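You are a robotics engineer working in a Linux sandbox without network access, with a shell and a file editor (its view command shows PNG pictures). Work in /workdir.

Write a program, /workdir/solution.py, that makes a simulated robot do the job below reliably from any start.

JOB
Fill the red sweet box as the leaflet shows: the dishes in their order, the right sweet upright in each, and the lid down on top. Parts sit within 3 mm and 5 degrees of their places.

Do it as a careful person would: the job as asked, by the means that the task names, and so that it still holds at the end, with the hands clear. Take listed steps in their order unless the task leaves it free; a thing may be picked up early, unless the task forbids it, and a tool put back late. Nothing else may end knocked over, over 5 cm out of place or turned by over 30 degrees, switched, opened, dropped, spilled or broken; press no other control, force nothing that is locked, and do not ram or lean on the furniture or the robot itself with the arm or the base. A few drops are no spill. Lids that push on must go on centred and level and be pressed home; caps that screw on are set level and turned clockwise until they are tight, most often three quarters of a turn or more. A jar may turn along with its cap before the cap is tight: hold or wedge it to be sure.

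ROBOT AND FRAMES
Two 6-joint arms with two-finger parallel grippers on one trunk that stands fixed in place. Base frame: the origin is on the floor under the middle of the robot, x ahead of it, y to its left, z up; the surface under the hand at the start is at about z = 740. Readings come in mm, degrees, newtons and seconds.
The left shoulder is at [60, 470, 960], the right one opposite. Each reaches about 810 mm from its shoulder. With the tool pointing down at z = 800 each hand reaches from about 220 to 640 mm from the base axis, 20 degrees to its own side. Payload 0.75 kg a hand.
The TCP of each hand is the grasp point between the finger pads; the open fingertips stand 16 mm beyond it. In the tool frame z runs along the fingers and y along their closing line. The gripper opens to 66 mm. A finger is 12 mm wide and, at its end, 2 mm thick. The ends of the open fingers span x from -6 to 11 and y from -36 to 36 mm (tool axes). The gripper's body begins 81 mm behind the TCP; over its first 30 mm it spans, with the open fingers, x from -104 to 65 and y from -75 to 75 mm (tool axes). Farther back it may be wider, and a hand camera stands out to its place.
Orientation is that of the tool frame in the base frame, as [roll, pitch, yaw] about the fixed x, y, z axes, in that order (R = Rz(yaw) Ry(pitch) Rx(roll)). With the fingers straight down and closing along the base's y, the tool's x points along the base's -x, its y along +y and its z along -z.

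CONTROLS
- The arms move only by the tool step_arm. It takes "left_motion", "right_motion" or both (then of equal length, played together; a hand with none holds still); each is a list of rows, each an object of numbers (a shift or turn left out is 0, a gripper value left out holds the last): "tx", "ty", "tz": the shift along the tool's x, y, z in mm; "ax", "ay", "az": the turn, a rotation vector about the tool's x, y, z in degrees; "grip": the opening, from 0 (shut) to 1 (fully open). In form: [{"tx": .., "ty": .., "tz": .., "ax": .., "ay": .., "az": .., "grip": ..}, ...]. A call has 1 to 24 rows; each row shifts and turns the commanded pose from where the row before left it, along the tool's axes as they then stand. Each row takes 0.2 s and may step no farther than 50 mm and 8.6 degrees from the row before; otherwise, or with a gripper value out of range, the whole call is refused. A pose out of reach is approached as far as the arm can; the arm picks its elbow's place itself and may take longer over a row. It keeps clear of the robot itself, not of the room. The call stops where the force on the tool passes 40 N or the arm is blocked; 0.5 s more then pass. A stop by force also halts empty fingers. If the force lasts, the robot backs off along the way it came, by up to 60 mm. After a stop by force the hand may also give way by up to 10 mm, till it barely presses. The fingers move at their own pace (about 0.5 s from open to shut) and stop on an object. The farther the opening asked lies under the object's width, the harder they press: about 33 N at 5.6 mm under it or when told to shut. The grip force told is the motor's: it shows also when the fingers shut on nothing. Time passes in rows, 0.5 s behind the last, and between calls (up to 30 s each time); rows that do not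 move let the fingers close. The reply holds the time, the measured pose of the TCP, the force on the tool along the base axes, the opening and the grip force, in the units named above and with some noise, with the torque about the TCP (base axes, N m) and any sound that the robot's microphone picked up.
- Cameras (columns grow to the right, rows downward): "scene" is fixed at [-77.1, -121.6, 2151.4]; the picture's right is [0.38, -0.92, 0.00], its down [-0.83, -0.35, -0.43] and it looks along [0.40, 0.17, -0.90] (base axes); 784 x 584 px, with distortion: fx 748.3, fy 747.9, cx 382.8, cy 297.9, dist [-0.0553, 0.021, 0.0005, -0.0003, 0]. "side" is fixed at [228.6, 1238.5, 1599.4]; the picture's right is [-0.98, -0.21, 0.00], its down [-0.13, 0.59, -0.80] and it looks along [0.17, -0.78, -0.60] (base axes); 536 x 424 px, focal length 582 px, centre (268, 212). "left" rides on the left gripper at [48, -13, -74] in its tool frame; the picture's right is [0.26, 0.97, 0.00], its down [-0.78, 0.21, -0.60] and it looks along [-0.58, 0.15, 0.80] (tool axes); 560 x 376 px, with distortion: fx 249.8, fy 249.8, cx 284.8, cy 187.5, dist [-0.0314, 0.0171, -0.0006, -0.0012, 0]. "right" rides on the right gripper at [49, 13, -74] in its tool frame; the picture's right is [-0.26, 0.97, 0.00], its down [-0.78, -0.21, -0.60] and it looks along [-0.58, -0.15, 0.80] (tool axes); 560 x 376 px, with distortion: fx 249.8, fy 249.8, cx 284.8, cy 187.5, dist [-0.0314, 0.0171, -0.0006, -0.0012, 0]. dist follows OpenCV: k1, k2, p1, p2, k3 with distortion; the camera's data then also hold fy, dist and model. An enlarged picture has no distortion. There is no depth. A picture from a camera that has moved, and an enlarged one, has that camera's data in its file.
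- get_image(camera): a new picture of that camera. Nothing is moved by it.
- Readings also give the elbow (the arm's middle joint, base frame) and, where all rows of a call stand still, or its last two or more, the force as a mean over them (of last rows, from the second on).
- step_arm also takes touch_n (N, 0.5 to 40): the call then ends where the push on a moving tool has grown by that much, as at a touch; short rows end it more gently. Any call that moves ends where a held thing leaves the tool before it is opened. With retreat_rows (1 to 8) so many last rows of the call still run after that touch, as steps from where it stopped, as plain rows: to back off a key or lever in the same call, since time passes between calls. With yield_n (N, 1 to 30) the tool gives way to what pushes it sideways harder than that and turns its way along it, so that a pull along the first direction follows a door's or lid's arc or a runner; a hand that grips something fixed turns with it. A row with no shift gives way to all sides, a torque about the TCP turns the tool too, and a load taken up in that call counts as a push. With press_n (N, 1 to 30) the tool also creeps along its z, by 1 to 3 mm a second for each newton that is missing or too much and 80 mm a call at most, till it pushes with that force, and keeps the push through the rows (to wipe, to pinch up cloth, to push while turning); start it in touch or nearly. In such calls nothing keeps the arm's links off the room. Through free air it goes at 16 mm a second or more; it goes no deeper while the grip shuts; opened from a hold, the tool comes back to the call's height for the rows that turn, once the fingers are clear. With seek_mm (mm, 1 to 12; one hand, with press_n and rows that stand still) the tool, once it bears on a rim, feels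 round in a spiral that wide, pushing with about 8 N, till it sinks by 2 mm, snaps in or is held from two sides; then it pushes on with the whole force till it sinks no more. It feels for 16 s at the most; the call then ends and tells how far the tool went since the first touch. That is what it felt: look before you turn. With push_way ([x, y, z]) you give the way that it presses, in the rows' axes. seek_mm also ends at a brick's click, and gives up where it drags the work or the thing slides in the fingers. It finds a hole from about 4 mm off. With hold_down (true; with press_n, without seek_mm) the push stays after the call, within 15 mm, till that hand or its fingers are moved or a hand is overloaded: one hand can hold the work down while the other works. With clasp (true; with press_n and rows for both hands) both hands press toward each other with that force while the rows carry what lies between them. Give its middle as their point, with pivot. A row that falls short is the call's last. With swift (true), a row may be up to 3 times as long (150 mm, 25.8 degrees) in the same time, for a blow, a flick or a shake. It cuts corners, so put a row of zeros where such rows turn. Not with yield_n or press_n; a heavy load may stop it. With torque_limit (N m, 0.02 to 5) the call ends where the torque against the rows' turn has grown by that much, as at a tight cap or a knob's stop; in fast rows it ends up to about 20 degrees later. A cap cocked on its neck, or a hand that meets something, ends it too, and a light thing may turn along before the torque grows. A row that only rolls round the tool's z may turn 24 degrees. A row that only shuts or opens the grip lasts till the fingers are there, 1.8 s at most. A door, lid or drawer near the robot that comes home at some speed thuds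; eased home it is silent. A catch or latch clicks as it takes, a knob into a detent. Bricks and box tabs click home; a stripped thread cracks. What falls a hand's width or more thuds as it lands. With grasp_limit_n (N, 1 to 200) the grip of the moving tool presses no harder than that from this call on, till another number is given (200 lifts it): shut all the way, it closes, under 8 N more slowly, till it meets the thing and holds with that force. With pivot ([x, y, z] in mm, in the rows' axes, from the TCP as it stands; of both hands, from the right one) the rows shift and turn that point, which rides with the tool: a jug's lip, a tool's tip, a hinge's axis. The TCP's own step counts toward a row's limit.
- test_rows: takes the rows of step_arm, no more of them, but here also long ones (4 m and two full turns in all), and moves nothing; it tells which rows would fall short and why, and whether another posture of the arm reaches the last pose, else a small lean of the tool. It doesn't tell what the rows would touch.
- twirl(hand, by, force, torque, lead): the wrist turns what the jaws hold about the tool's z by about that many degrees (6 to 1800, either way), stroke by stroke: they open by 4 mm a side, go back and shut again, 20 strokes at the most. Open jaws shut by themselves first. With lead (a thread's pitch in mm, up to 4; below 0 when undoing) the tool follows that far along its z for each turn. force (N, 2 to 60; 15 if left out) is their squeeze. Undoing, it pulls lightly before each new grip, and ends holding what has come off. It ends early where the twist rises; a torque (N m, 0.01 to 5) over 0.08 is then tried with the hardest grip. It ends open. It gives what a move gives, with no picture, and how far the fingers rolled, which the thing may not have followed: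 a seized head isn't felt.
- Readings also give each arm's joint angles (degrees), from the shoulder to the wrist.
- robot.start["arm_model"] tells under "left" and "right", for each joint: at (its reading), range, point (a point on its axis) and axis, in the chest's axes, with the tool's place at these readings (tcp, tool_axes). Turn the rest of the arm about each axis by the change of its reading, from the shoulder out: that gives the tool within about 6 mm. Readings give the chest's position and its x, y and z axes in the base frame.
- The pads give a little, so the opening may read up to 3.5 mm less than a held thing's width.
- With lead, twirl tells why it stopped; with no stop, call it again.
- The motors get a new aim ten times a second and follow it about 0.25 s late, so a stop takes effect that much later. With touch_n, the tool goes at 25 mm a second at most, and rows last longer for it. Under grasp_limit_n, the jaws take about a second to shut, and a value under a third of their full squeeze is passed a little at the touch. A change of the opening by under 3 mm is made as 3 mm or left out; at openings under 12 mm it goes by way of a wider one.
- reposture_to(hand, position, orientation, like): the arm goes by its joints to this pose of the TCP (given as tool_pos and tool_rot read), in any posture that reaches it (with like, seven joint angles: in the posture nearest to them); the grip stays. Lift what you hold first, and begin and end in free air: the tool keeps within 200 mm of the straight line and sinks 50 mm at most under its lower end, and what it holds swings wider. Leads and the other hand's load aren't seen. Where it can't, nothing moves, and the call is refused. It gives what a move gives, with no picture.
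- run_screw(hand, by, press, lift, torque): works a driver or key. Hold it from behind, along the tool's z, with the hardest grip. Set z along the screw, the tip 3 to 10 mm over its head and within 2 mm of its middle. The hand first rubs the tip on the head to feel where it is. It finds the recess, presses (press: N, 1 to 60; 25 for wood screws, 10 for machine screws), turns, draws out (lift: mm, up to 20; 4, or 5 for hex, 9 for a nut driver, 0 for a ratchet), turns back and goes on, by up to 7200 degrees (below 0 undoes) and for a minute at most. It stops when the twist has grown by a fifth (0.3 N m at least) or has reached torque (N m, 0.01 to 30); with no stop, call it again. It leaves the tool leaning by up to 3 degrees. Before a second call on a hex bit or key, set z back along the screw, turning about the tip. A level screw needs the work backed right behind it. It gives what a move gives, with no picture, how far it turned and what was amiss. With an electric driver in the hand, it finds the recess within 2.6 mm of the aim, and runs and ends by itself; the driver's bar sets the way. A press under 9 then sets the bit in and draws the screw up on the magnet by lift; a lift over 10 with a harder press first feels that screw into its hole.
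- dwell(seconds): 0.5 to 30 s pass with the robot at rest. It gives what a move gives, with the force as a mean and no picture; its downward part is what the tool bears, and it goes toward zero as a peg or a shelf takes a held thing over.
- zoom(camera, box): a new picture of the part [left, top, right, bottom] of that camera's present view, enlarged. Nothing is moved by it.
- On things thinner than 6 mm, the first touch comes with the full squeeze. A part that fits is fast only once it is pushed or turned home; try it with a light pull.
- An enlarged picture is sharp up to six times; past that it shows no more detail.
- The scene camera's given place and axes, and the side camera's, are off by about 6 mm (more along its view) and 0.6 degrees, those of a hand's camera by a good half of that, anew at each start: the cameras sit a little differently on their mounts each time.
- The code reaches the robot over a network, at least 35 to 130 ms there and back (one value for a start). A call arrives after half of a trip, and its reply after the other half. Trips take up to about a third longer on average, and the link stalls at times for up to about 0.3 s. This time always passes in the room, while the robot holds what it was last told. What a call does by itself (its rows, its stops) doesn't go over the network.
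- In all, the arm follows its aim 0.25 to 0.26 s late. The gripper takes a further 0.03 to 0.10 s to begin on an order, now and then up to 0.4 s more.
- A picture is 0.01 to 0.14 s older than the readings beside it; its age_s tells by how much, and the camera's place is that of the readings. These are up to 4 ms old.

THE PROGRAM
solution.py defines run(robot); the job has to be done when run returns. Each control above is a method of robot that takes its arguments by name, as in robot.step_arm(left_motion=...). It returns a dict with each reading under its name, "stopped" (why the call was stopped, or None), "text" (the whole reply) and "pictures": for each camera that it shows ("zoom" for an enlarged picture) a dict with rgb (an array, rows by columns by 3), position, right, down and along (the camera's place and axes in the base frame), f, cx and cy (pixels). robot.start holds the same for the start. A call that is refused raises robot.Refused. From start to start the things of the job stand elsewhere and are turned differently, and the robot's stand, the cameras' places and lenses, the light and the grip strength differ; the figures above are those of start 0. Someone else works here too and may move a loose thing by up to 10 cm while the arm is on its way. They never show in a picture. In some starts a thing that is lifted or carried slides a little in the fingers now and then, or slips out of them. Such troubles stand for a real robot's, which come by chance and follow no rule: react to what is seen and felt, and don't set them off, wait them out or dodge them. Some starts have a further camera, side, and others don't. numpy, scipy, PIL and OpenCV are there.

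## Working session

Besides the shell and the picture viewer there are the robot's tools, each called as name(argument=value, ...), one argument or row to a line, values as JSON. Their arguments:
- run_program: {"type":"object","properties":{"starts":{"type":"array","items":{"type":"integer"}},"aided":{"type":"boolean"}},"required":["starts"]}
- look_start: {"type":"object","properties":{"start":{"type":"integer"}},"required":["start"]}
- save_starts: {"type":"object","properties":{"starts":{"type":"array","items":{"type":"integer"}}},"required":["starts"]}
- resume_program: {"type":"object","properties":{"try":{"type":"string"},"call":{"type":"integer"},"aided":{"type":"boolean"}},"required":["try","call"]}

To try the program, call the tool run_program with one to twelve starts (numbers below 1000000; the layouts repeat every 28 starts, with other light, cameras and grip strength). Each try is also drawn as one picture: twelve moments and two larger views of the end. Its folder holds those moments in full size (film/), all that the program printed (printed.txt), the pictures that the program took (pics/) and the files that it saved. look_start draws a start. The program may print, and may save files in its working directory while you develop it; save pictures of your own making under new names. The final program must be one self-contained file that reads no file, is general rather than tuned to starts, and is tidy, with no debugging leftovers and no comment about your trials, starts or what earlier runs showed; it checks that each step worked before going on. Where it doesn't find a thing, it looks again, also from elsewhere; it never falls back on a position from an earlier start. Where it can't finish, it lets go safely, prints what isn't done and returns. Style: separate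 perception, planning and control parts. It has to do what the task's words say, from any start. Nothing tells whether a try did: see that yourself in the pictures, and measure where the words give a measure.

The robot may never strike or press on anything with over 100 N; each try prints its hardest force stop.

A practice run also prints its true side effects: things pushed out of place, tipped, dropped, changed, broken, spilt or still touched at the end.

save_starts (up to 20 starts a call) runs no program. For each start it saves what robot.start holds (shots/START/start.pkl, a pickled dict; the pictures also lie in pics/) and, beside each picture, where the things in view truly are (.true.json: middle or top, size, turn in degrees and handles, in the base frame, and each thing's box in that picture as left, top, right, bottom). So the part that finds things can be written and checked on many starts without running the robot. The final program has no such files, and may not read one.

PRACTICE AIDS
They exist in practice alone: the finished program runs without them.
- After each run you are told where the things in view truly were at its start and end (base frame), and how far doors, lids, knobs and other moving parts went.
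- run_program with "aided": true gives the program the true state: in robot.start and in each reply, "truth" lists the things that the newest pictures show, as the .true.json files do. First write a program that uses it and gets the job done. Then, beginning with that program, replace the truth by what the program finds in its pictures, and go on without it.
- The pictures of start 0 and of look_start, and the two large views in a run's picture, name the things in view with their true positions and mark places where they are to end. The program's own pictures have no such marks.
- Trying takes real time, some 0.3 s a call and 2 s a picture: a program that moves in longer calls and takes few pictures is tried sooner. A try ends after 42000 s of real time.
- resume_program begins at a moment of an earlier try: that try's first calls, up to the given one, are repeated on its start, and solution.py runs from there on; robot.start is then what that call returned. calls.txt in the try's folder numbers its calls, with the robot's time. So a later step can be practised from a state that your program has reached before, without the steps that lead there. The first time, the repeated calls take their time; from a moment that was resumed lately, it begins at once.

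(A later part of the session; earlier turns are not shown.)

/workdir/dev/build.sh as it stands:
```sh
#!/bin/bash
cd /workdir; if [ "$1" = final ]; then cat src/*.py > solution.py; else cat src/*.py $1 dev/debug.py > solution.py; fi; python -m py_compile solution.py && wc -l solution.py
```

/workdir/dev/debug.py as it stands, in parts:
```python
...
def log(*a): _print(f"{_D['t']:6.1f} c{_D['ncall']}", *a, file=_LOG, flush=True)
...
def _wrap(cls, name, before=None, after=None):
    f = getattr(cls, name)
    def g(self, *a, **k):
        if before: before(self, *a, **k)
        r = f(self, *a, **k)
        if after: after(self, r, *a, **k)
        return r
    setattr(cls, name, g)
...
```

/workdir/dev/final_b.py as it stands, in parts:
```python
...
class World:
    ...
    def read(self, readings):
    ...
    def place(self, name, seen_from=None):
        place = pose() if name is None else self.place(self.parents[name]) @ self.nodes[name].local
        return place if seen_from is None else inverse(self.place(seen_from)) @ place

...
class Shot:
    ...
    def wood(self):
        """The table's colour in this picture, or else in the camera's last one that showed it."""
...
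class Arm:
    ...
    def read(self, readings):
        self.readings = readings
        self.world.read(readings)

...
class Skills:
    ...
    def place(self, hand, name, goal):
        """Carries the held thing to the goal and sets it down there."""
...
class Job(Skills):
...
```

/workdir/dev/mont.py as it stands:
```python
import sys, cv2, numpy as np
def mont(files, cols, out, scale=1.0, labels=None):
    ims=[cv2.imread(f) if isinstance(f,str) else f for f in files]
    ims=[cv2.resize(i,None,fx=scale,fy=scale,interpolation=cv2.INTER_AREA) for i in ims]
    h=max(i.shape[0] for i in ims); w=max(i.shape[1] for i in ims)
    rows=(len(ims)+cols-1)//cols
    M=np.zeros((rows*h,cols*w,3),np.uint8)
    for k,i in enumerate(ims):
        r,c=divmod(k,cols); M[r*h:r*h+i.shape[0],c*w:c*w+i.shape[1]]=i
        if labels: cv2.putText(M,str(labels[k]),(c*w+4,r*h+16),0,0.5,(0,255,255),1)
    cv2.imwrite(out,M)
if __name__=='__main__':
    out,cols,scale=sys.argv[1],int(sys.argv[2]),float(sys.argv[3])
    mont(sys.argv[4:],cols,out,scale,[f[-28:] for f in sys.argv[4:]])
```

View /workdir/dev/m1.png

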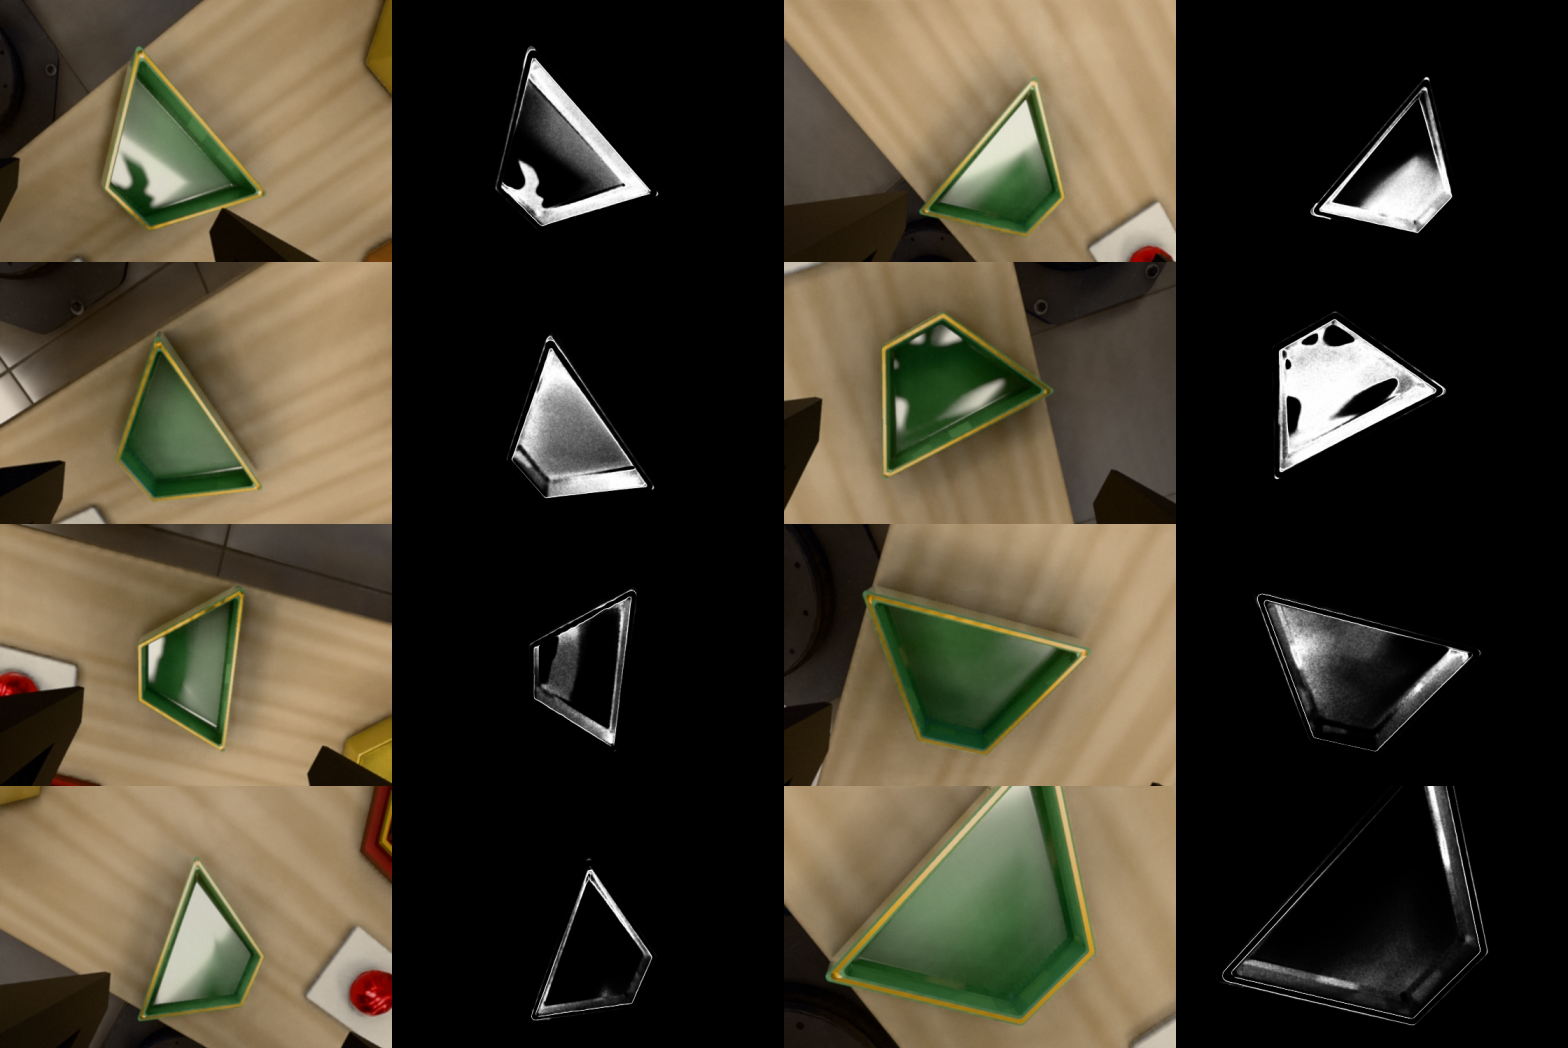

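```bash
cd /workdir/dev && cat debug.py lg.sh t60.py; cat ../src/g_planning.py
```

```text
# ---------------------------------------------------------------- development harness
import pickle, time, traceback
np.set_printoptions(precision=1, suppress=True, linewidth=200)
_D = dict(n=0, t=0, calls=[], truth={}, job=None, last=None, ncall=0)
_LOG = open('log.txt', 'w')
_print = print
def print(*a):
    if not isinstance(a[-1], Exception): _print(*a)
    elif not isinstance(a[-1], Setback): log(traceback.format_exc()); _print('EXC', repr(a[-1]))
def log(*a): _print(f"{_D['t']:6.1f} c{_D['ncall']}", *a, file=_LOG, flush=True)
_KEY={'lacquer sweet box':'box','sweet box lid':'lid','small mooncake':'mooncake','green tea cake':'tea','red foil sweet':'foil','long sweet board':'board'}
class _Robot:
    def __init__(s, r): s.r = r; s.start = r.start; s.Refused = r.Refused; _D['last'] = {k: v for k, v in r.start.items() if k not in ('pictures', 'arm_model')}
    def __getattr__(s, name):
        def call(**k):
            r = getattr(s.r, name)(**k); _D['ncall'] += 1
            for t in r.get('truth') or (): _D['truth'][_KEY.get(t['name'], t['name'].split()[0])] = t
            if 'left_tool_pos' in r:
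                _D['t'] = r['t']; _D['last'] = {a: b for a, b in r.items() if a not in ('pictures', 'truth')}
                extra = [l for l in r['text'].split('\n') if not l.startswith(('t:', 'left_', 'right_', 'chest', 'left joints allow', 'right joints allow', 'stops so far')) and l.strip()]
                if extra: log('   !!', ' | '.join(extra)[:200])
            return r
        return call
def _wrap(cls, name, before=None, after=None):
    f = getattr(cls, name)
    def g(self, *a, **k):
        if before: before(self, *a, **k)
        r = f(self, *a, **k)
        if after: after(self, r, *a, **k)
        return r
    setattr(cls, name, g)
def _shot(self, shot, camera, points=None):
    _D['n'] += 1; shot.n = f"p{_D['n']:03d}"; v = shot.view
    cv2.imwrite(shot.n + '.jpg', v.rgb[:, :, ::-1], [cv2.IMWRITE_JPEG_QUALITY, 96, cv2.IMWRITE_JPEG_SAMPLING_FACTOR, cv2.IMWRITE_JPEG_SAMPLING_FACTOR_444])
    shot.meta = dict(camera=camera, f=v.f, cx=v.centre[0], cy=v.centre[1], position=v.told_pose[:3, 3], right=v.told_pose[:3, 0], down=v.told_pose[:3, 1], along=v.told_pose[:3, 2], read=_D['last'], truth=dict(_D['truth']), before=_dump(self.world))
    pickle.dump(shot.meta, open(shot.n + '.pkl', 'wb'))
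def _dump(w): return dict(nodes={k: dict(vars(n)) for k, n in w.nodes.items()}, parents=dict(w.parents), spans=dict(w.spans), cov=w.cov.astype(np.float32), openings=dict(w.openings), extra=dict(table=dict(vars(w.table)), doubted=set(w.doubted), woods=dict(w.woods)))
def _studied(self, r, *a, **k):
    if not hasattr(self, 'n'): return
    self.meta['after'] = {k: self.world.place(k, self.camera) for k in self.world.things + list(HANDS)}; self.meta['scores'] = dict(self.scores)
    pickle.dump(self.meta, open(self.n + '.pkl', 'wb'))
    if self.scores and self.hand: log('   ', self.n, self.camera[0], ' '.join(f'{k}{int(100 * v)}' for k, v in self.scores.items()))
_wrap(Eyes, 'shoot', after=_shot); _wrap(Shot, 'study', after=_studied); _wrap(Shot, 'study_fingers', after=_studied)
def _follow0(self, path, pace, *a, **k): self._q0 = self.world.joints(self.hand); self._lag0 = self.lag.values.copy(); self._aim0 = self.aim
def _follow(self, r, path, pace, *a, **k): _D['calls'].append(dict(hand=self.hand, q0=self._q0, want=np.array(path[-1]), q=self.world.joints(self.hand), aim=self.aim, aim0=self._aim0, lag=self._lag0, pace=pace, t=_D['t']))
_wrap(Arm, 'follow', _follow0, _follow)
_wrap(Arm, 'line', after=lambda s, r, tool, *a, **k: log('      line z', round(tool[2, 3] - 740, 1), 'miss', twist_between(tool, s.tool), 'F', _D['last'][s.hand + '_ft_force']))
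_wrap(Arm, 'grip', after=lambda s, r, o, **k: log('   grip', round(o, 1), k, '->', s.opening, _D['last'][s.hand + '_gripper_force']))
def _tilt(g): return int(round(np.degrees(np.arcsin(g[2, 0]))))
def _pick0(s, move): name = move.name; s._grip = move.grip; log('PICK', name, move.hand, 'tilt', _tilt(move.grip), 'cost', round(move.cost, 1), 'to', move.goal.parent or move.goal.local[:2, 3], 'at', s.world.place(name)[:3, 3], 'lean', round(tilt_of(s.world.place(name))), 'TRUE', _D['truth'].get(name, {}).get('centre'), _D['truth'].get(name, {}).get('tilt'))
_wrap(Skills, 'pick', _pick0)
_wrap(Skills, 'check_hold', after=lambda s, r, hand, name, *a: log('   held', name, 'vs plan', twist_between(inverse(s._grip), s.world.place(name, hand)), 'open', s.world.openings[hand]))
def _true(name):
    T = _D['truth']
    if name not in T or 'box' not in T: return ''
    b, t = T['box'], T[name]; d = about(2, -b['yaw']) @ (np.array(t['centre']) - b['centre'])
    return f"TRUE r={norm(d[:2]):.1f} a={wrap(np.degrees(np.arctan2(d[1], d[0])) - 30, 60):.1f} foot={t['foot_top_z']} tilt={t['tilt']} yaw={wrap(t['yaw'] - b['yaw'], 60):.0f}"
_wrap(Skills, 'place', after=lambda s, r, hand, name, goal: log('PLACED', name, (s.offset(name), _true(name)) if goal.parent else twist_between(goal.local, s.world.place(name))))
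_wrap(Skills, 'slide_box', lambda s, m, sh: log('SLIDE', m.name, m.hand, sh, s.world.place('box')[:3, 3], round(yaw_of(s.world.place('box')), 1)), lambda s, r, *a: log('SLID', s.world.place('box')[:3, 3], round(yaw_of(s.world.place('box')), 1)))
_wrap(Skills, 'survey', after=lambda s, r, *a, **k: log('SURVEY', f"p{_D['n']:03d}", 'missing', [k for k in SHAPES if k not in s.world.things]))
_wrap(World, 'note_axis', after=lambda s, r, name, axes, m: log('AXIS', name, 'rest', round(m[0], 1), 'up', round(m[axes[:, 2] > .74].max(), 1), 'toppled', round(m[axes[:, 2] < .74].max(), 1), 'best', round(np.degrees(np.arccos(axes[m.argmax(), 2].clip(-1, 1)))), '->', round(tilt_of(s.place(name))), 'TRUE', _D['truth'].get(name, {}).get('tilt')))
_wrap(Setback, '__init__', lambda s, m: log('SETBACK', m))
def _tr(name): t = _D['truth'].get(name, {}); return f"TRUE {t.get('centre')} {t.get('tilt')} {t.get('yaw')}"
_wrap(Shot, 'hunt', lambda s, name, guess: (s.meta.update(hunt=(name, guess)), pickle.dump(s.meta, open(s.n + '.pkl', 'wb'))), lambda s, r, name, guess: log('  HUNT', s.n, name, r and (s.world.place(name)[:3, 3], round(tilt_of(s.world.place(name))), round(yaw_of(s.world.place(name)))), _tr(name)))
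_wrap(Skills, 'examine', after=lambda s, r, name: name in SWEETS or log('EXAMINED', name, s.world.place(name)[:3, 3], round(tilt_of(s.world.place(name))), round(yaw_of(s.world.place(name))), _tr(name)))
_wrap(Job, 'audit', after=lambda s, r: log('AUDIT', s.audited))
_wrap(Skills, '__init__', lambda s, r: _D.update(job=s))
_run = run
def run(robot):
    t0 = time.time()
    try: _run(_Robot(robot)); _D['job'].eyes.look_closely('scene', 'box')
    except Exception: log(traceback.format_exc()); print(traceback.format_exc()[-600:])
    log('END real', round(time.time() - t0), 'cpu', round(time.process_time())); pickle.dump(_D['calls'], open('moves.pkl', 'wb'))
#!/bin/bash
# lg.sh run [from to]: summary, or all lines within a time window
f=$(ls -d /workdir/runs/$1* | head -1)/log.txt
if [ -z "$2" ]; then grep -E "PICK|AXIS|HUNT [^ ]+ [a-z]+ [^F]|EXAMINED|AUDIT|PLACED|SLID|SURVEY.*missing \[[^]]|SETBACK|END|!!|Error|File" $f; else awk -v a=$2 -v b=$3 '$1+0>=a && $1+0<=b' $f; fi | sed -E "s/array//; s/ +/ /g; s/\.0([],])/\1/g; s/[()']//g" | uniq -f2 | cut -c1-200
from lib import *
D=pickle.load(open('cols.pkl','rb'))
for k in STEPS:
    d=[x for x in D if x['k']==k and len(x['col'])>10 and x['run']>'017']
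    sh=np.array([kinship(k,x['col']).mean() for x in d]); med=np.array([np.median(x['col'],0) for x in d])
    print(f"{k:9}",len(d),'share',np.percentile(sh,(0,3,10,50)),'score',np.percentile([x['score'] for x in d],(0,3,50)),'hue',HUES[k],np.median(med,0)[:2],med.std(0)[:2])


# ======================================================================================
# Planning: grips, stances, stopovers and paths
# ======================================================================================

DOWNWARD = about(1, 180)
Handling = collections.namedtuple("Handling", "width approach release force drops hover tolerance")
Move = collections.namedtuple("Move", "cost name hand grip goal skew", defaults=[0.0])
Goal = collections.namedtuple("Goal", "parent local")  # a pose in the box's frame, or the base's
NO_MOVE = Move(np.inf, None, None, None, None)
DETOUR = 3.5        # the cost of handling a thing once more
EASY_REACH = 510.0  # the box's distance from a shoulder at which that arm reaches all its slots
LID_REACH = 670.0   # the lid's distance from a shoulder at which its knob is easy to grip
STRAIN = 2.0        # how far a joint may pass its usual range where nothing else reaches
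WORTHWHILE_SLIDE = 60.0
SOFT_GRIP, FULL_GRIP = 3.0, 200.0


def handling(name):
    """The gripped width, the openings before and after, the squeeze, the heights from which
    the thing may be let go, and how high over that and how finely it is lined up."""
    if name in SWEETS:
        width = SHAPES[name].width
        return Handling(width, width + 14, width + 4, SOFT_GRIP, (2.0, 4.0, 6.0, 8.0, 10.0, 13.0), 0.0, 0.7)
    if name == "lid":
        return Handling(2 * KNOB_RADIUS, 44.0, 36.0, FULL_GRIP, (-1.5,), 12.5, 0.7)
    return Handling(4.2 if name == "box" else DISH_WALL, 20.0, 13.0, FULL_GRIP, (0.5,), 14.0, 1.2)


def grip_at(point, angle, tilt, depth):
    """The tool pose that has this point between the pads, that far behind the fingertips.
    The tool leans in the plane of the given heading, with its camera on the upper side."""
    rotation = about(2, angle) @ DOWNWARD @ about(1, tilt)
    return pose(point - rotation @ (3.2, 0, 16 - depth), rotation)


def tilt_cost(tilt):
    return (tilt / (30 if tilt > 0 else 14)) ** 2


def tightness(room):
    return np.where(room > -1.5, 4 * np.exp(-room.clip(-1.5) / 1.3), np.inf)


def skewed(grip, angle):
    """A grip turned about the upright through its pinch. As the fingers shut, the thing turns along."""
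    pinch = apply(grip, PINCH)
    return pose(pinch, about(2, angle)) @ pose(-pinch) @ grip


def wall_grips(outline, thickness, height, walls):
    """Pinches of these walls. The thing's weight twists it least where the wall is nearest to it."""
    corners = outline.corners(thickness / 2, height)
    sums = cv2.moments(corners[:, :2].astype(np.float32))
    weight = np.array([sums["m10"], sums["m01"], 0]) / sums["m00"]
    for wall in walls:
        a, b = corners[wall], corners[(wall + 1) % len(corners)]
        along = unit(b - a)
        angle = np.degrees(np.arctan2(along[1], along[0]))
        for lever, flip, tilt in itertools.product((-32, -21, -10, -5, 0, 5, 10, 21, 32), (0, 180),
                                                   (-50, -40, -30, -22, -12, 0, 12, 21, 28, 34, 40, 45)):
            run = (weight - a) @ along + lever
            if 12 < run < norm(b - a) - 12:
                point = a + along * run + UP * 4 * abs(np.sin(np.radians(tilt)))
                cost = tilt_cost(tilt) + (lever / 16) ** 2
                for rise in (0, 4) if abs(tilt) > 30 else (0,):
                    yield grip_at(point + UP * rise, angle + flip, tilt, 0), cost + rise


@functools.cache
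def grips(name):
    """Tool poses in the thing's frame, each with a cost; its symmetric copies are left out."""
    shape = SHAPES[name]
    if name in SWEETS:
        height, depth = (0.0, 5.0) if name in BALLS else (2.0, 1.5)
        rises = 0, 3, shape.shoulder - 2.3 - height + depth
        leans = [(tilt, 0) for tilt in (-10, 0, 10, 20, 28, 35, 41, 46, -40, -50)] + [(42, 5), (46, 5)]
        return [(grip_at(np.r_[short, 0, height + rise], 0, tilt, depth), tilt_cost(tilt) + 0.7 * rise + short)
                for tilt, short in leans for rise in rises]
    if name == "lid":
        return [(grip_at(UP * KNOB_MIDDLE, angle, tilt, 7.5), tilt_cost(tilt))
                for angle in range(0, 60, 10) for tilt in (0, 15, 28, 38, 46, 52)]
    if name == "box":
        return list(wall_grips(shape.outline, 4.2, 10.5, (0,)))
    return list(wall_grips(shape.outline, DISH_WALL, 14.0, (0, 1, 3) if name in FANS else (0,)))


@functools.cache
def copies(name):
    """The turns about its own axis that leave a thing the same."""
    angles = np.arange(0, 360, SHAPES[name].symmetry or 7.5)
    return np.array([pose(rotation=about(2, angle)) for angle in angles])


@functools.cache
def gripper_points(opening):
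    """Points on the gripper in the tool frame, and the room that each needs."""
    sections = np.array(Fingers.HULL)
    fingers = []
    for z in (16, 13, 10, 7, 4, 1, -2, -6, -10, -16, -24, -34, -50):
        x0, x1, y0, y1 = (np.interp(z, sections[:, 4], column) for column in sections.T[:4])
        fingers += [(x, side * (opening / 2 + y), z) for side in (-1, 1)
                    for x in (x0, (x0 + x1) / 2, x1) for y in (y0, y1)]
    body = [*itertools.product((-104, -80, -55), (-25, 0, 25), [-92]),
            *itertools.product((-30, 0, 30), (-75, -50, -25, 25, 50, 75), [-76]),
            *itertools.product((45, 65), (-25, 0, 25), [-67])]
    return np.array(fingers + body, float), np.repeat((0.0, 6.0), (len(fingers), len(body)))


def room_within(dish, tools, opening):
    """How far within a dish's rim the fingers pass, at these tool poses in its frame."""
    roots, tips = (apply(tools, [(x, side * (opening / 2 + y), z) for x in (x0, x1) for side in (-1, 1)])
                   for x0, x1, _, y, z in Fingers.HULL)
    at_rim = tips + (roots - tips) * (dish.top - tips[..., 2:]) / (roots - tips)[..., 2:].clip(1)
    return -dish.outline.distance(at_rim).max(1) - DISH_WALL


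class Planner:
    def __init__(self, world):
        self.world = world
        self.ignored = ()  # things to plan as if they were out of the way
        self.mishaps = []  # tool poses at which something went wrong

    def posture_costs(self, hand, tools):
        joints = self.world.joints_for(hand, tools)
        spare = np.minimum(joints - JOINT_LOW, JOINT_HIGH - joints)
        costs = np.where(spare > 0, 1.5 * np.exp(-np.abs(spare) / 8), 7 - 3 * spare).sum(1)
        for tool in self.mishaps:
            costs += 1.5 * np.exp(-np.square((tools - tool) / (0.6, 0.6, 0.6, 30)).sum((1, 2)))
        return np.where(spare.min(1) < -STRAIN, np.inf, costs), joints

    def room(self, name, place, tools, opening):
        """The room left round the gripper at each tool pose, with the thing at this place."""
        points, needed = gripper_points(round(opening))
        points = apply(tools, points)
        obstacles = self.world.obstacles(name, *self.ignored)
        free = (self.world.clearance(points, obstacles) - needed).min(1)
        if name not in SWEETS:
            return np.minimum(free, (SHAPES[name].distance(apply(inverse(place), points)) - needed).min(1))
        for dish in set(obstacles) & set(DISHES):
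            if self.world.beyond_outline(dish, place[:3, 3]) < -10:
                free = np.minimum(free, room_within(SHAPES[dish], inverse(self.world.place(dish)) @ tools, opening))
        return free

    def stance_costs(self, hand, name, place, held, opening, drops=(0.0,)):
        """For each symmetric copy of a grip on the thing at this place: the cost, the joints,
        and the height above the place that the gripper has to keep."""
        tools = place @ copies(name) @ held
        costs, joints = self.posture_costs(hand, tools)
        tight = np.full((len(drops), len(tools)), np.inf)
        usable = np.flatnonzero(np.isfinite(costs))
        for row, drop in zip(tight, drops if len(usable) else ()):
            room = self.room(name, shifted(place, UP * drop), shifted(tools[usable], UP * drop), opening)
            row[usable] = tightness(room) + (drop / 6) ** 2
        return costs + tight.min(0), joints, np.array(drops)[tight.argmin(0)]

    def approach_opening(self, name):
        tight = self.world.parents[name] == "box"
        return handling(name).release + 1 if tight else handling(name).approach

    def pick_costs(self, hand, name, place, grip):
        return self.stance_costs(hand, name, place, grip, self.approach_opening(name))[:2]

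    def place_costs(self, hand, name, goal, grip):
        how = handling(name)
        return self.stance_costs(hand, name, self.pose_of(goal), grip, how.release, how.drops)

    def pose_of(self, goal):
        return self.world.place(goal.parent) @ goal.local

    @staticmethod
    def swing_cost(name, one, other):
        """Loosely held things swing in the fingers when the wrist rolls far."""
        return ((one[..., 5] - other[..., 5]) / (250 if name in DISHES else 110)) ** 2

    def direct_move(self, name, place, goal):
        """The best way for one hand to bring the thing from this place to the goal."""
        best = NO_MOVE
        for hand, (grip, cost) in itertools.product(HANDS, sorted(grips(name), key=lambda g: g[1])):
            if cost >= best.cost or max(self.span(hand, place), self.span(hand, self.pose_of(goal))) > 800:
                continue
            placing, there, _ = self.place_costs(hand, name, goal, grip)
            if cost + placing.min() >= best.cost:
                continue
            far_dish = name in DISHES and self.span(hand, place) > 640 and self.world.parents[name] is None
            for skew in (0, -10, 10, -20, 20) if far_dish else (0,):
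                picking, here = self.pick_costs(hand, name, place, skewed(grip, skew))
                total = cost + picking + (placing + self.swing_cost(name, here[:, None], there)).min(1)
                total += np.abs(here[:, 5] - self.world.joints(hand)[5]) / 1500 + abs(skew) / 10
                if total.min() < best.cost:
                    best = Move(total.min(), name, hand, copies(name)[total.argmin()] @ skewed(grip, skew), goal, skew)
        return best

    @staticmethod
    def span(hand, place):
        return norm((place[:3, 3] - SHOULDER[hand])[:2])

    def free_spots(self, name, hands, shunned=()):
        """Spots for setting the thing down, away from the shunned ones; first those that suit
        these hands. Only the lid may lie across the board's edge."""
        world, radius = self.world, SHAPES[name].radius
        spots = table_spots(6).reshape(-1, 3)
        free = np.min([world.beyond_outline(other, spots) for other in world.obstacles(name, "board")]
                      + [norm(spots - spot, axis=1) - 110 for spot in shunned] + [beyond_robot(spots)], axis=0)
        past_board = world.beyond_outline("board", spots)
        level = (past_board > radius + 6) | ((past_board < -18) & (name in SWEETS))
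        usable = free > radius + 12 if name == "lid" else level & (free > radius + 30)
        usable &= world.beyond_table(spots) < -45
        spans = np.array([norm((spots - SHOULDER[hand])[:, :2], axis=1) for hand in hands])
        costs = np.abs(spans - 480).max(0) + 40 * ~level
        spots = spots[usable][np.argsort(costs[usable])]
        while len(spots):
            yield spots[0]
            spots = spots[norm(spots - spots[0], axis=1) > 50]

    def stopovers(self, name, hands, count, shunned=()):
        spots = itertools.islice(self.free_spots(name, hands, shunned), count)
        for spot, yaw in itertools.product(spots, range(0, 360, 45) if name in FANS else (0,)):
            yield Goal(*self.world.resting(name, SHAPES[name].standing(*spot[:2], yaw)))

    def nearer_hand(self, name):
        return HANDS[int(self.world.whereabouts(name)[1, 3] < 0)]

    def remoteness(self, name):
        return self.span(self.nearer_hand(name), self.world.place(name))

    def next_move(self, name, goal):
        """The first move of the best route to the goal, which may lead over a stopover on the
        table. The cost is that of the whole route."""
        place = self.world.place(name)
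        best = self.direct_move(name, place, goal)
        least = DETOUR + self.direct_move(name, place, Goal(None, place)).cost / 2
        for stopover in itertools.chain(self.stopovers(name, HANDS, 4),
                                        self.stopovers(name, [self.nearer_hand(name)], 1)):
            if least >= best.cost:
                break
            second = self.direct_move(name, stopover.local, goal)
            if second.cost + least < best.cost:
                first = self.direct_move(name, place, stopover)
                if first.cost + second.cost + DETOUR < best.cost:
                    best = first._replace(cost=first.cost + second.cost + DETOUR)
        return best

    def clearing_move(self, name, goal, cost):
        """A move that takes a neighbour out of the way, if that makes the route cheaper."""
        world, best = self.world, NO_MOVE._replace(cost=cost)
        for other in world.children(None):
            if other in STEPS and other != name and world.beyond_outline(other, world.place(name)[:3, 3]) < 130:
                self.ignored = (other,)
                after = self.next_move(name, goal).cost + DETOUR
                self.ignored = ()
                if after < best.cost:
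                    move = self.move_away(other, [world.place(name)[:3, 3]])
                    best = min(best, move._replace(cost=move.cost + after), key=lambda m: m.cost)
        return best

    def unblocking_move(self):
        """A move that clears the way for drawing the box nearer."""
        world, best = self.world, NO_MOVE
        for other in world.children(None):
            shift, gain = self.box_shift(other) if other in STEPS else (None, 0)
            if gain > WORTHWHILE_SLIDE:
                move = self.move_away(other, world.place("box")[:3, 3] + np.outer((0.5, 1), shift))
                best = min(best, move._replace(cost=move.cost + 2 * DETOUR - gain / 100), key=lambda m: m.cost)
        return best

    def move_away(self, name, shunned):
        goals = self.stopovers(name, [self.nearer_hand(name)], 2, shunned)
        return min((self.direct_move(name, self.world.place(name), goal) for goal in goals),
                   key=lambda move: move.cost, default=NO_MOVE)

    def righting_move(self, name):
        """A move that turns a toppled sweet toward upright: the tool leans one way as it picks
        the sweet up, and the other way as it sets it down."""
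        place, shape, best = self.world.place(name), SHAPES[name], NO_MOVE
        lean = np.degrees(np.arctan2(place[1, 2], place[0, 2]))
        for hand in HANDS:
            picks, picking = self.leaning_tools(hand, name, place, (lean, lean + 180), (4, 0, -4))
            for spot in itertools.islice(self.free_spots(name, [hand]), 8):
                places, placing = self.leaning_tools(hand, name, shape.standing(*spot[:2]), range(0, 360, 15))
                goals = places[None] @ (np.linalg.inv(picks) @ place)[:, None]
                total = picking[:, None] + placing + np.degrees(np.arccos(goals[..., 2, 2].clip(-1, 1))) / 5
                total += max(self.world.beyond_table(spot) + 130, 0) / 25
                i, j = np.unravel_index(total.argmin(), total.shape)
                if total[i, j] < best.cost and self.world.beyond_outline("board", spot) > 35:
                    goal = Goal(None, shape.lying(spot, goals[i, j, :3, :3]))
                    best = Move(total[i, j], name, hand, inverse(place) @ picks[i], goal)
        return best

    def leaning_tools(self, hand, name, place, angles, depths=(4,)):
        stances = list(itertools.product(angles, range(-40, 46, 5), depths))
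        tools = np.array([grip_at(place[:3, 3], *stance) for stance in stances])
        room = self.room(name, place, tools, self.approach_opening(name))
        costs = [(tilt / 30) ** 2 + depths[0] - depth for _, tilt, depth in stances]
        return tools, self.posture_costs(hand, tools)[0] + costs + tightness(room)

    def clear_shift(self, name, hand, reach, ignored=None):
        """The clear slide that best brings a thing within that reach of a hand, and by how much
        it comes nearer."""
        world, place = self.world, self.world.place(name)
        lengths = np.arange(0, 200, 5.0)
        shifts = np.array([np.outer(lengths, heading(angle)) for angle in range(0, 360, 5)])
        rims = apply(place, SHAPES[name].rim) + shifts[:, :, None]
        free = np.min([world.beyond_outline(other, rims).min(-1) for other in world.children(None)
                       if other not in (name, ignored)] + [-world.beyond_table(rims).max(-1)], axis=0)
        clear = np.logical_and.accumulate(free > np.minimum(9, free[:, :1] - 0.5), axis=1)
        excess = np.maximum(norm((place[:3, 3] + shifts - SHOULDER[hand])[..., :2], axis=-1) - reach, 0)
        best = np.unravel_index(np.where(clear, excess + 0.2 * lengths, np.inf).argmin(), clear.shape)
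        return shifts[best], excess[0, 0] - excess[best]

    def box_shift(self, ignored=None):
        return self.clear_shift("box", "left", EASY_REACH, ignored)

    def box_handle(self, shift):
        """The wall by which to slide the box: its own, or that of a dish that sits in it."""
        world, best = self.world, NO_MOVE
        handles = ["box"] + [name for name in world.children("box") if name in FANS]
        for name, hand in itertools.product(handles, HANDS):
            for grip, cost in grips(name):
                tools = world.place(name) @ copies(name) @ grip
                lever = (tools[:, :3, 3] - world.place("box")[:3, 3])[:, :2]
                total = cost + (name != "box") + 6 * (1 - unit(lever) @ unit(shift[:2]))
                total += self.posture_costs(hand, shifted(tools, shift))[0]
                if total.min() < best.cost:
                    total += self.pick_costs(hand, name, world.place(name), grip)[0]
                if total.min() < best.cost:
                    best = Move(total.min(), name, hand, copies(name)[total.argmin()] @ grip, None)
        return best

    def landing(self, hand, name, goal, near=None):
        """The goal, turned and raised to suit the way in which the thing is held. A thing that
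        has swung in the fingers may come down aslant, if the hand cannot make up for it."""
        held = self.world.place(name, hand)
        most = 90 if goal.parent is None else 20 if name in SWEETS else 6
        for slant in sorted(range(-most, most + 1, 2), key=abs):
            grip = inverse(pose(PINCH, about(1, slant)) @ pose(-PINCH) @ held)
            costs, joints, drops = self.place_costs(hand, name, goal, grip)
            costs = costs + self.swing_cost(name, joints, self.world.joints(hand))
            if near is not None:
                costs += 20 * np.square(self.pose_of(goal) @ copies(name) @ grip - near)[:, :3, :3].sum((1, 2))
            best = costs.argmin()
            if costs[best] < 25:
                return goal._replace(local=shifted(goal.local @ copies(name)[best] @ grip @ held, UP * drops[best]))
        return None

    def swept_points(self, hand):
        points = [gripper_points(round(self.world.openings[hand]))[0]]
        points += [apply(self.world.place(name, hand), SHAPES[name].rim)
                   for name in self.world.children(hand)]
        return np.vstack(points)

    def path(self, hand, end, margin=22.0):
        """Joints from here to the end, raised and drawn in where things are in the way."""
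        world, start = self.world, self.world.joints(hand)
        shares = np.linspace(0, 1, 2 + int(np.max(np.abs(end - start) / (3, 4, 6, 8, 8, 10))))
        tools = [world.tool_at(hand, start + (end - start) * share) for share in shares]
        heights = np.interp(shares, (0, 1), (tools[0][2, 3], tools[-1][2, 3]))
        bumps = np.minimum(1, 5 * np.minimum(shares, 1 - shares))[:, None]
        sags = np.outer(np.maximum(heights - [tool[2, 3] for tool in tools], 0), UP)
        inward = unit([(SHOULDER[hand] - tool[:3, 3]) * (1, 1, 0) for tool in tools])
        points = np.array([apply(tool, self.swept_points(hand)) for tool in tools])
        best = np.inf, sags
        for lift, pull in itertools.product((0, 25, 55, 90), (0, 50, 110, 180)):
            shifts = sags + bumps * (UP * lift + inward * pull)
            free = world.clearance(points + shifts[:, None], world.obstacles()).min(1)
            cost = lift + pull + 3 * np.square(np.maximum(margin - free, 0)).sum()
            best = min(best, (cost, shifts), key=lambda choice: choice[0])
        path = np.array([world.joints_within_reach(hand, shifted(*pair)) for pair in zip(tools, best[1])])
        straight = start + np.outer(shares, end - start)
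        path = straight + wrap(path - straight)
        return np.vstack([path[1:-1], end])
```

```bash
cd /workdir && cat > dev/stop.py <<'E'

_step = Job.step
def _short(self, name):
    if name == "taro" or (name == "yellow" and self.world.place("box")[1, 3] < 60): raise KeyboardInterrupt
    return _step(self, name)
Job.step = _short
_do = Job.do
def _do2(self):
    try: _do(self)
    except KeyboardInterrupt: pass
Job.do = _do2
E
python - <<'E'
f='/workdir/dev/debug.py'; s=open(f).read()
s=s.replace("_wrap(Job, 'audit'","_wrap(Shot, 'proves', after=lambda s, r, name: r or log('   UNPROVEN', s.n, name, round(s.scores.get(name, -1), 2), 'wood', s.wood.round(2).tolist()))\n_wrap(Skills, 'tip_over', lambda s, name: log('TIPOVER', name))\n_wrap(Job, 'audit'")
open(f,'w').write(s)
E
sed -i 's/PICK|AXIS/TIPOVER|UNPROVEN|PICK|AXIS/' dev/lg.sh; dev/build.sh dev/stop.py
```

```text
2637 solution.py
```

run_program(
  starts=[45,56],
  aided=true,
)

```text
start 45: the program ran to its end; ended at 188 s after 135 calls; force stops 0; side effects: none; picture: runs/025_start45/film.png
truly, at the start (base frame, mm): lacquer sweet box middle [531.0, -30.0, 748.0], turned -104.0 degrees; white centre dish middle [362.0, 105.0, 753.0], turned -90.0 degrees; pink fan dish middle [562.0, 338.0, 753.0], turned -110.0 degrees; yellow fan dish middle [409.0, 261.0, 753.0], turned 6.0 degrees; green fan dish middle [635.0, 209.0, 753.0], turned -88.0 degrees; blue fan dish middle [435.0, 399.0, 753.0], turned -101.0 degrees; orange fan dish middle [528.0, 180.0, 753.0], turned -103.0 degrees; purple fan dish middle [754.0, 347.0, 753.0], turned 25.0 degrees; small mooncake middle [308.0, -281.0, 755.0], turned -51.0 degrees; green tea cake middle [271.0, -376.0, 753.0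], turned -7.0 degrees; taro cake middle [428.0, -542.0, 749.0], turned -23.0 degrees; red foil sweet middle [377.0, 1.0, 756.0], turned -100.0 degrees; sesame ball middle [321.0, -198.0, 759.0], turned -113.0 degrees; almond cake middle [256.0, -497.0, 748.0], turned 68.0 degrees; peach bun middle [270.0, -113.0, 754.0], turned -85.0 degrees; sweet box lid middle [485.0, -314.0, 770.0], turned -96.0 degrees
truly, at the end (base frame, mm): lacquer sweet box middle [530.0, -27.0, 748.0], turned -104.0 degrees; white centre dish middle [531.0, -27.0, 758.0], turned -104.0 degrees; pink fan dish middle [562.0, 338.0, 753.0], turned -110.0 degrees; yellow fan dish middle [409.0, 261.0, 753.0], turned 6.0 degrees; green fan dish middle [513.0, 32.0, 758.0], turned 16.0 degrees; blue fan dish middle [435.0, 399.0, 753.0], turned -101.0 degrees; orange fan dish middle [528.0, 180.0, 753.0], turned -103.0 degrees; purple fan dish middle [754.0, 347.0, 753.0], turned 25.0 degrees; small mooncake middle [308.0, -281.0, 755.0], turned -51.0 degrees; green tea cake middle [271.0, -376.0, 753.0], turned -7.0 degrees; taro cake middle [428.0, -542.0, 749.0], turned -23.0 degrees; red foil sweet middle [377.0, 1.0, 756.0], turned -100.0 degrees; sesame ball middle [321.0, -198.0, 759.0], turned -113.0 degrees; almond cake middle [256.0, -497.0, 748.0], turned 68.0 degrees; peach bun middle [270.0, -113.0, 754.0], turned -85.0 degrees; sweet box lid middle [485.0, -314.0, 770.0], turned -96.0 degrees

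start 56: the program ran to its end; ended at 530 s after 389 calls; force stops 0; side effects: none; picture: runs/025_start56/film.png
truly, at the start (base frame, mm): lacquer sweet box middle [552.0, 136.0, 748.0], turned -84.0 degrees; white centre dish middle [386.0, 155.0, 753.0], turned -59.0 degrees; pink fan dish middle [475.0, 516.0, 753.0], turned -106.0 degrees; yellow fan dish middle [383.0, 319.0, 753.0], turned 118.0 degrees; green fan dish middle [557.0, 375.0, 753.0], turned -84.0 degrees; blue fan dish middle [372.0, 483.0, 753.0], turned -75.0 degrees; orange fan dish middle [477.0, 367.0, 753.0], turned -88.0 degrees; purple fan dish middle [669.0, 501.0, 753.0], turned 17.0 degrees; small mooncake middle [657.0, -70.0, 749.0], turned 71.0 degrees; green tea cake middle [292.0, 331.0, 749.0], turned -47.0 degrees; taro cake middle [379.0, -366.0, 755.0], turned 97.0 degrees; red foil sweet middle [329.0, 72.0, 754.0], turned -114.0 degrees; sesame ball middle [417.0, -18.0, 753.0], turned -68.0 degrees; almond cake middle [504.0, -55.0, 748.0], turned -47.0 degrees; peach bun middle [332.0, -96.0, 757.0], turned 156.0 degrees; sweet box lid middle [599.0, -239.0, 770.0], turned 10.0 degrees
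truly, at the end (base frame, mm): lacquer sweet box middle [489.0, 188.0, 748.0], turned -84.0 degrees; white centre dish middle [489.0, 189.0, 758.0], turned -84.0 degrees; pink fan dish middle [550.0, 195.0, 758.0], turned -84.0 degrees; yellow fan dish middle [515.0, 244.0, 758.0], turned -24.0 degrees; green fan dish middle [453.0, 239.0, 758.0], turned 36.0 degrees; blue fan dish middle [428.0, 181.0, 758.0], turned 96.0 degrees; orange fan dish middle [464.0, 131.0, 758.0], turned 156.0 degrees; purple fan dish middle [527.0, 138.0, 758.0], turned -144.0 degrees; small mooncake middle [490.0, 188.0, 758.0], turned 84.0 degrees; green tea cake middle [292.0, 331.0, 749.0], turned -47.0 degrees; taro cake middle [379.0, -366.0, 755.0], turned 97.0 degrees; red foil sweet middle [329.0, 72.0, 754.0], turned -114.0 degrees; sesame ball middle [417.0, -18.0, 753.0], turned -68.0 degrees; almond cake middle [504.0, -55.0, 748.0], turned -47.0 degrees; peach bun middle [332.0, -96.0, 757.0], turned 156.0 degrees; sweet box lid middle [544.0, -343.0, 770.0], turned 0.0 degrees
```

```bash
cd /workdir && cp dev/final_b.py solution.py; dev/lg.sh 025_start45; dev/lg.sh 025_start45 140 165; echo; dev/lg.sh 025_start56; cd runs/024_start45/pics; python /workdir/dev/mont.py /workdir/dev/m1.png 4 0.7 198_left.png 201_left.png 202_zoom.png 205_zoom.png 208_zoom.png 211_zoom.png 215_zoom.png 217_left.png 218_zoom.png 246_left.png 247_zoom.png 251_zoom.png 342_left.png 343_zoom.png 346_zoom.png 349_left.png
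```

```text
 6.9 c21 UNPROVEN p002 almond 0.36 wood [0.12999999523162842, -0.25, 5.460000038146973]
 77.7 c57 PICK white right tilt 21 cost 2.8 to box at [360.6 102.3 740. ] lean 0 TRUE [362, 105, 753] 0
 107.7 c82 PLACED white [ 0.6, -0.1, -0.8, 0.1, 0.1], TRUE r=1.0 a=14.0 foot=[745, 771] tilt=0 yaw=0
 114.6 c87 PICK green left tilt 21 cost 7.3 to [356. 102.] at [635.3 203.6 740. ] lean 0 TRUE [635, 209, 753] 0
 158.5 c108 PLACED green [ 1.8 -2.2 -0. -0. 0. 0.3]
 161.9 c112 PICK green left tilt 21 cost 1.8 to box at [357.8 99.8 740. ] lean 0 TRUE [359, 102, 753] 0
 187.8 c134 PLACED green [0.2, 0.3, 1.6, 0.6, 0.1], TRUE r=61.4 a=0.1 foot=[745, 771] tilt=0 yaw=0
 187.8 c135 END real 170 cpu 42
 140.0 c93 line z 29.2 miss [ 0.3 -0.5 -0.4 0.1 -0. -0. ] F [2.4, -1.1, -0.7]
 141.0 c94 grip 0 {grasp_limit_n: 200.0} -> 2.2 33.2
 143.0 c95 line z 81.3 miss [ -2.6 0.3 -11.4 0.3 1.3 0.1] F [0.4, -0.1, -2.1]
 143.0 c96 p051 l green48 pink42 yellow49
 143.0 c96 held green vs plan [ 1.1 0.1 -0.6 -0.3 0.2 -0. ] open 2.2
 147.8 c98 p052 l green49 peach69
 147.8 c98 held green vs plan [ 1.1 0.1 -0.5 -0.5 0.1 -0. ] open 2.2
 149.3 c99 line z 66.1 miss [ 2. 0.7 0.4 0.3 -0.3 -0. ] F [0.1, -0.6, 0.7]
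 150.8 c100 line z 43.1 miss [-0.1 -1.4 1.2 -0.2 -0.5 -0.2] F [0.7, 0, 0.6]
 152.6 c101 line z 29.1 miss [ 1.4 -1.8 1.2 -0.4 -0.3 -0. ] F [-1.1, 1.1, 0.7]
 152.6 c102 p053 l green51
 152.6 c102 held green vs plan [ 1.1 0.2 -0.3 -0.7 0.2 -0. ] open 2.2
 153.8 c103 grip 13.0 {grasp_limit_n: 200.0} -> 13.0 0.1
 155.4 c104 line z 60.2 miss [ 1.5 -2.3 -0. -0.3 -0.3 0. ] F [-0.5, -0.4, -2.2]
 156.7 c105 grip 66.0 {} -> 65.9 0.1
 158.5 c106 line z 99.9 miss [ 0.9 -1.5 1. -0. -0.1 0. ] F [-4.4, 4.2, 0.6]
 158.5 c107 p054 l box72 green53 orange54 white54 board58 foil82
 158.5 c108 p055 l green52
 158.5 c108 PLACED green [ 1.8 -2.2 -0. -0. 0. 0.3]
 161.9 c112 PICK green left tilt 21 cost 1.8 to box at [357.8 99.8 740. ] lean 0 TRUE [359, 102, 753] 0

 6.7 c21 UNPROVEN p011 blue 0.67 wood [0.10999999940395355, -0.20999999344348907, 5.300000190734863]
 76.5 c56 PICK white left tilt 0 cost 0.8 to box at [388.2 157.8 740. ] lean 0 TRUE [386, 155, 753] 0
 100.3 c78 PLACED white [-0. , 0.1, -0.5, 0.1, -0.1], TRUE r=0.0 a=-30.0 foot=[745, 771] tilt=0 yaw=0
 104.3 c81 SLIDE box left [-65.1 54.6 0. ] [554.1 139.9 740.1] 36.3
 121.8 c93 SLID [491.2 191.9 740. ] 36.3
 121.8 c93 PICK green left tilt 0 cost 0.6 to box at [557. 380.1 740.1] lean 0 TRUE [557, 375, 753] 0
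 147.9 c115 PLACED green [ 0.2, -0.6, 0.4, 0.7, 0.2], TRUE r=62.4 a=-0.8 foot=[745, 771] tilt=0 yaw=0
 151.5 c118 PICK yellow left tilt 12 cost 0.7 to box at [383.3 322.7 740. ] lean 0 TRUE [383, 319, 753] 0
 179.4 c140 PLACED yellow [ 0.6, -0.5, 0.1, 0.8, 0.1], TRUE r=61.7 a=-0.9 foot=[745, 771] tilt=0 yaw=0
 183.6 c143 PICK pink left tilt 0 cost 1.0 to box at [474.1 520.7 740. ] lean 0 TRUE [475, 516, 753] 0
 214.0 c170 PLACED pink [-0.2, -0.2, -0.3, 0.4, -0.1], TRUE r=61.4 a=0.5 foot=[745, 771] tilt=0 yaw=0
 218.2 c173 PICK purple left tilt 12 cost 5.1 to [506. 648.] at [669. 507.6 740. ] lean 0 TRUE [669, 501, 753] 0
 257.2 c194 PLACED purple [ 1.6 -1.4 -0. 0. 0. -0.1]
 262.8 c197 PICK purple left tilt 0 cost 0.6 to box at [507.5 646.5 740. ] lean 0 TRUE [509, 641, 753] 0
 294.0 c222 PLACED purple [-0.7, 0.8, 0.2, 0.4, -0.1], TRUE r=62.8 a=1.2 foot=[745, 771] tilt=0 yaw=0
 298.1 c225 PICK orange left tilt 0 cost 0.4 to box at [477.1 371.5 740. ] lean 0 TRUE [477, 367, 753] 0
 324.9 c246 PLACED orange [-0.6, 0. , 0. , 0.3, -0.1], TRUE r=62.2 a=0.3 foot=[745, 771] tilt=0 yaw=0
 335.7 c253 UNPROVEN p110 blue 0.49 wood [0.12999999523162842, -0.23000000417232513, 5.210000038146973]
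 345.5 c259 UNPROVEN p114 blue 0.48 wood [0.12999999523162842, -0.23000000417232513, 5.21999979019165]
 352.5 c265 EXAMINED blue [371.7 487.2 739.8] 0 -75 TRUE [372, 483, 753] 0 -75.0
 352.5 c265 PICK blue left tilt 0 cost 0.9 to box at [371.7 487.2 739.8] lean 0 TRUE [372, 483, 753] 0
 384.9 c291 PLACED blue [-0.6, -0.2, 0.7, 0.4, -0. ], TRUE r=61.4 a=0.5 foot=[745, 771] tilt=0 yaw=0
 403.7 c303 AXIS mooncake rest 38.0 up 38.2 toppled 32.8 best 0 -> 0 TRUE 0
 403.7 c303 PICK lid right tilt 15 cost 16.9 to [ 548. -342.] at [ 604.5 -234.8 740.1] lean 0 TRUE [599, -239, 770] 0
 436.4 c328 PLACED lid [ 1.2 2.3 -0. -0. 0. 0.2]
 440.8 c331 PICK mooncake right tilt 46 cost 11.7 to [362. 12.] at [660.4 -66.2 749.5] lean 0 TRUE [657, -70, 749] 0
 478.2 c353 PLACED mooncake [ 0.8 0.7 0.2 1.3 -0.2 -0. ]
 482.7 c356 PICK mooncake left tilt 0 cost 2.2 to box at [362.9 12.7 755.6] lean 1 TRUE [361, 11, 755] 0
 528.5 c388 AXIS mooncake rest 31.2 up 32.6 toppled 27.4 best 0 -> 0 TRUE 0
 528.5 c388 PLACED mooncake [ 0.8, -1.3, -0.1, 0. , -0. ], TRUE r=1.0 a=-6.0 foot=[749, 768] tilt=0 yaw=-12
 528.5 c389 END real 413 cpu 81
```

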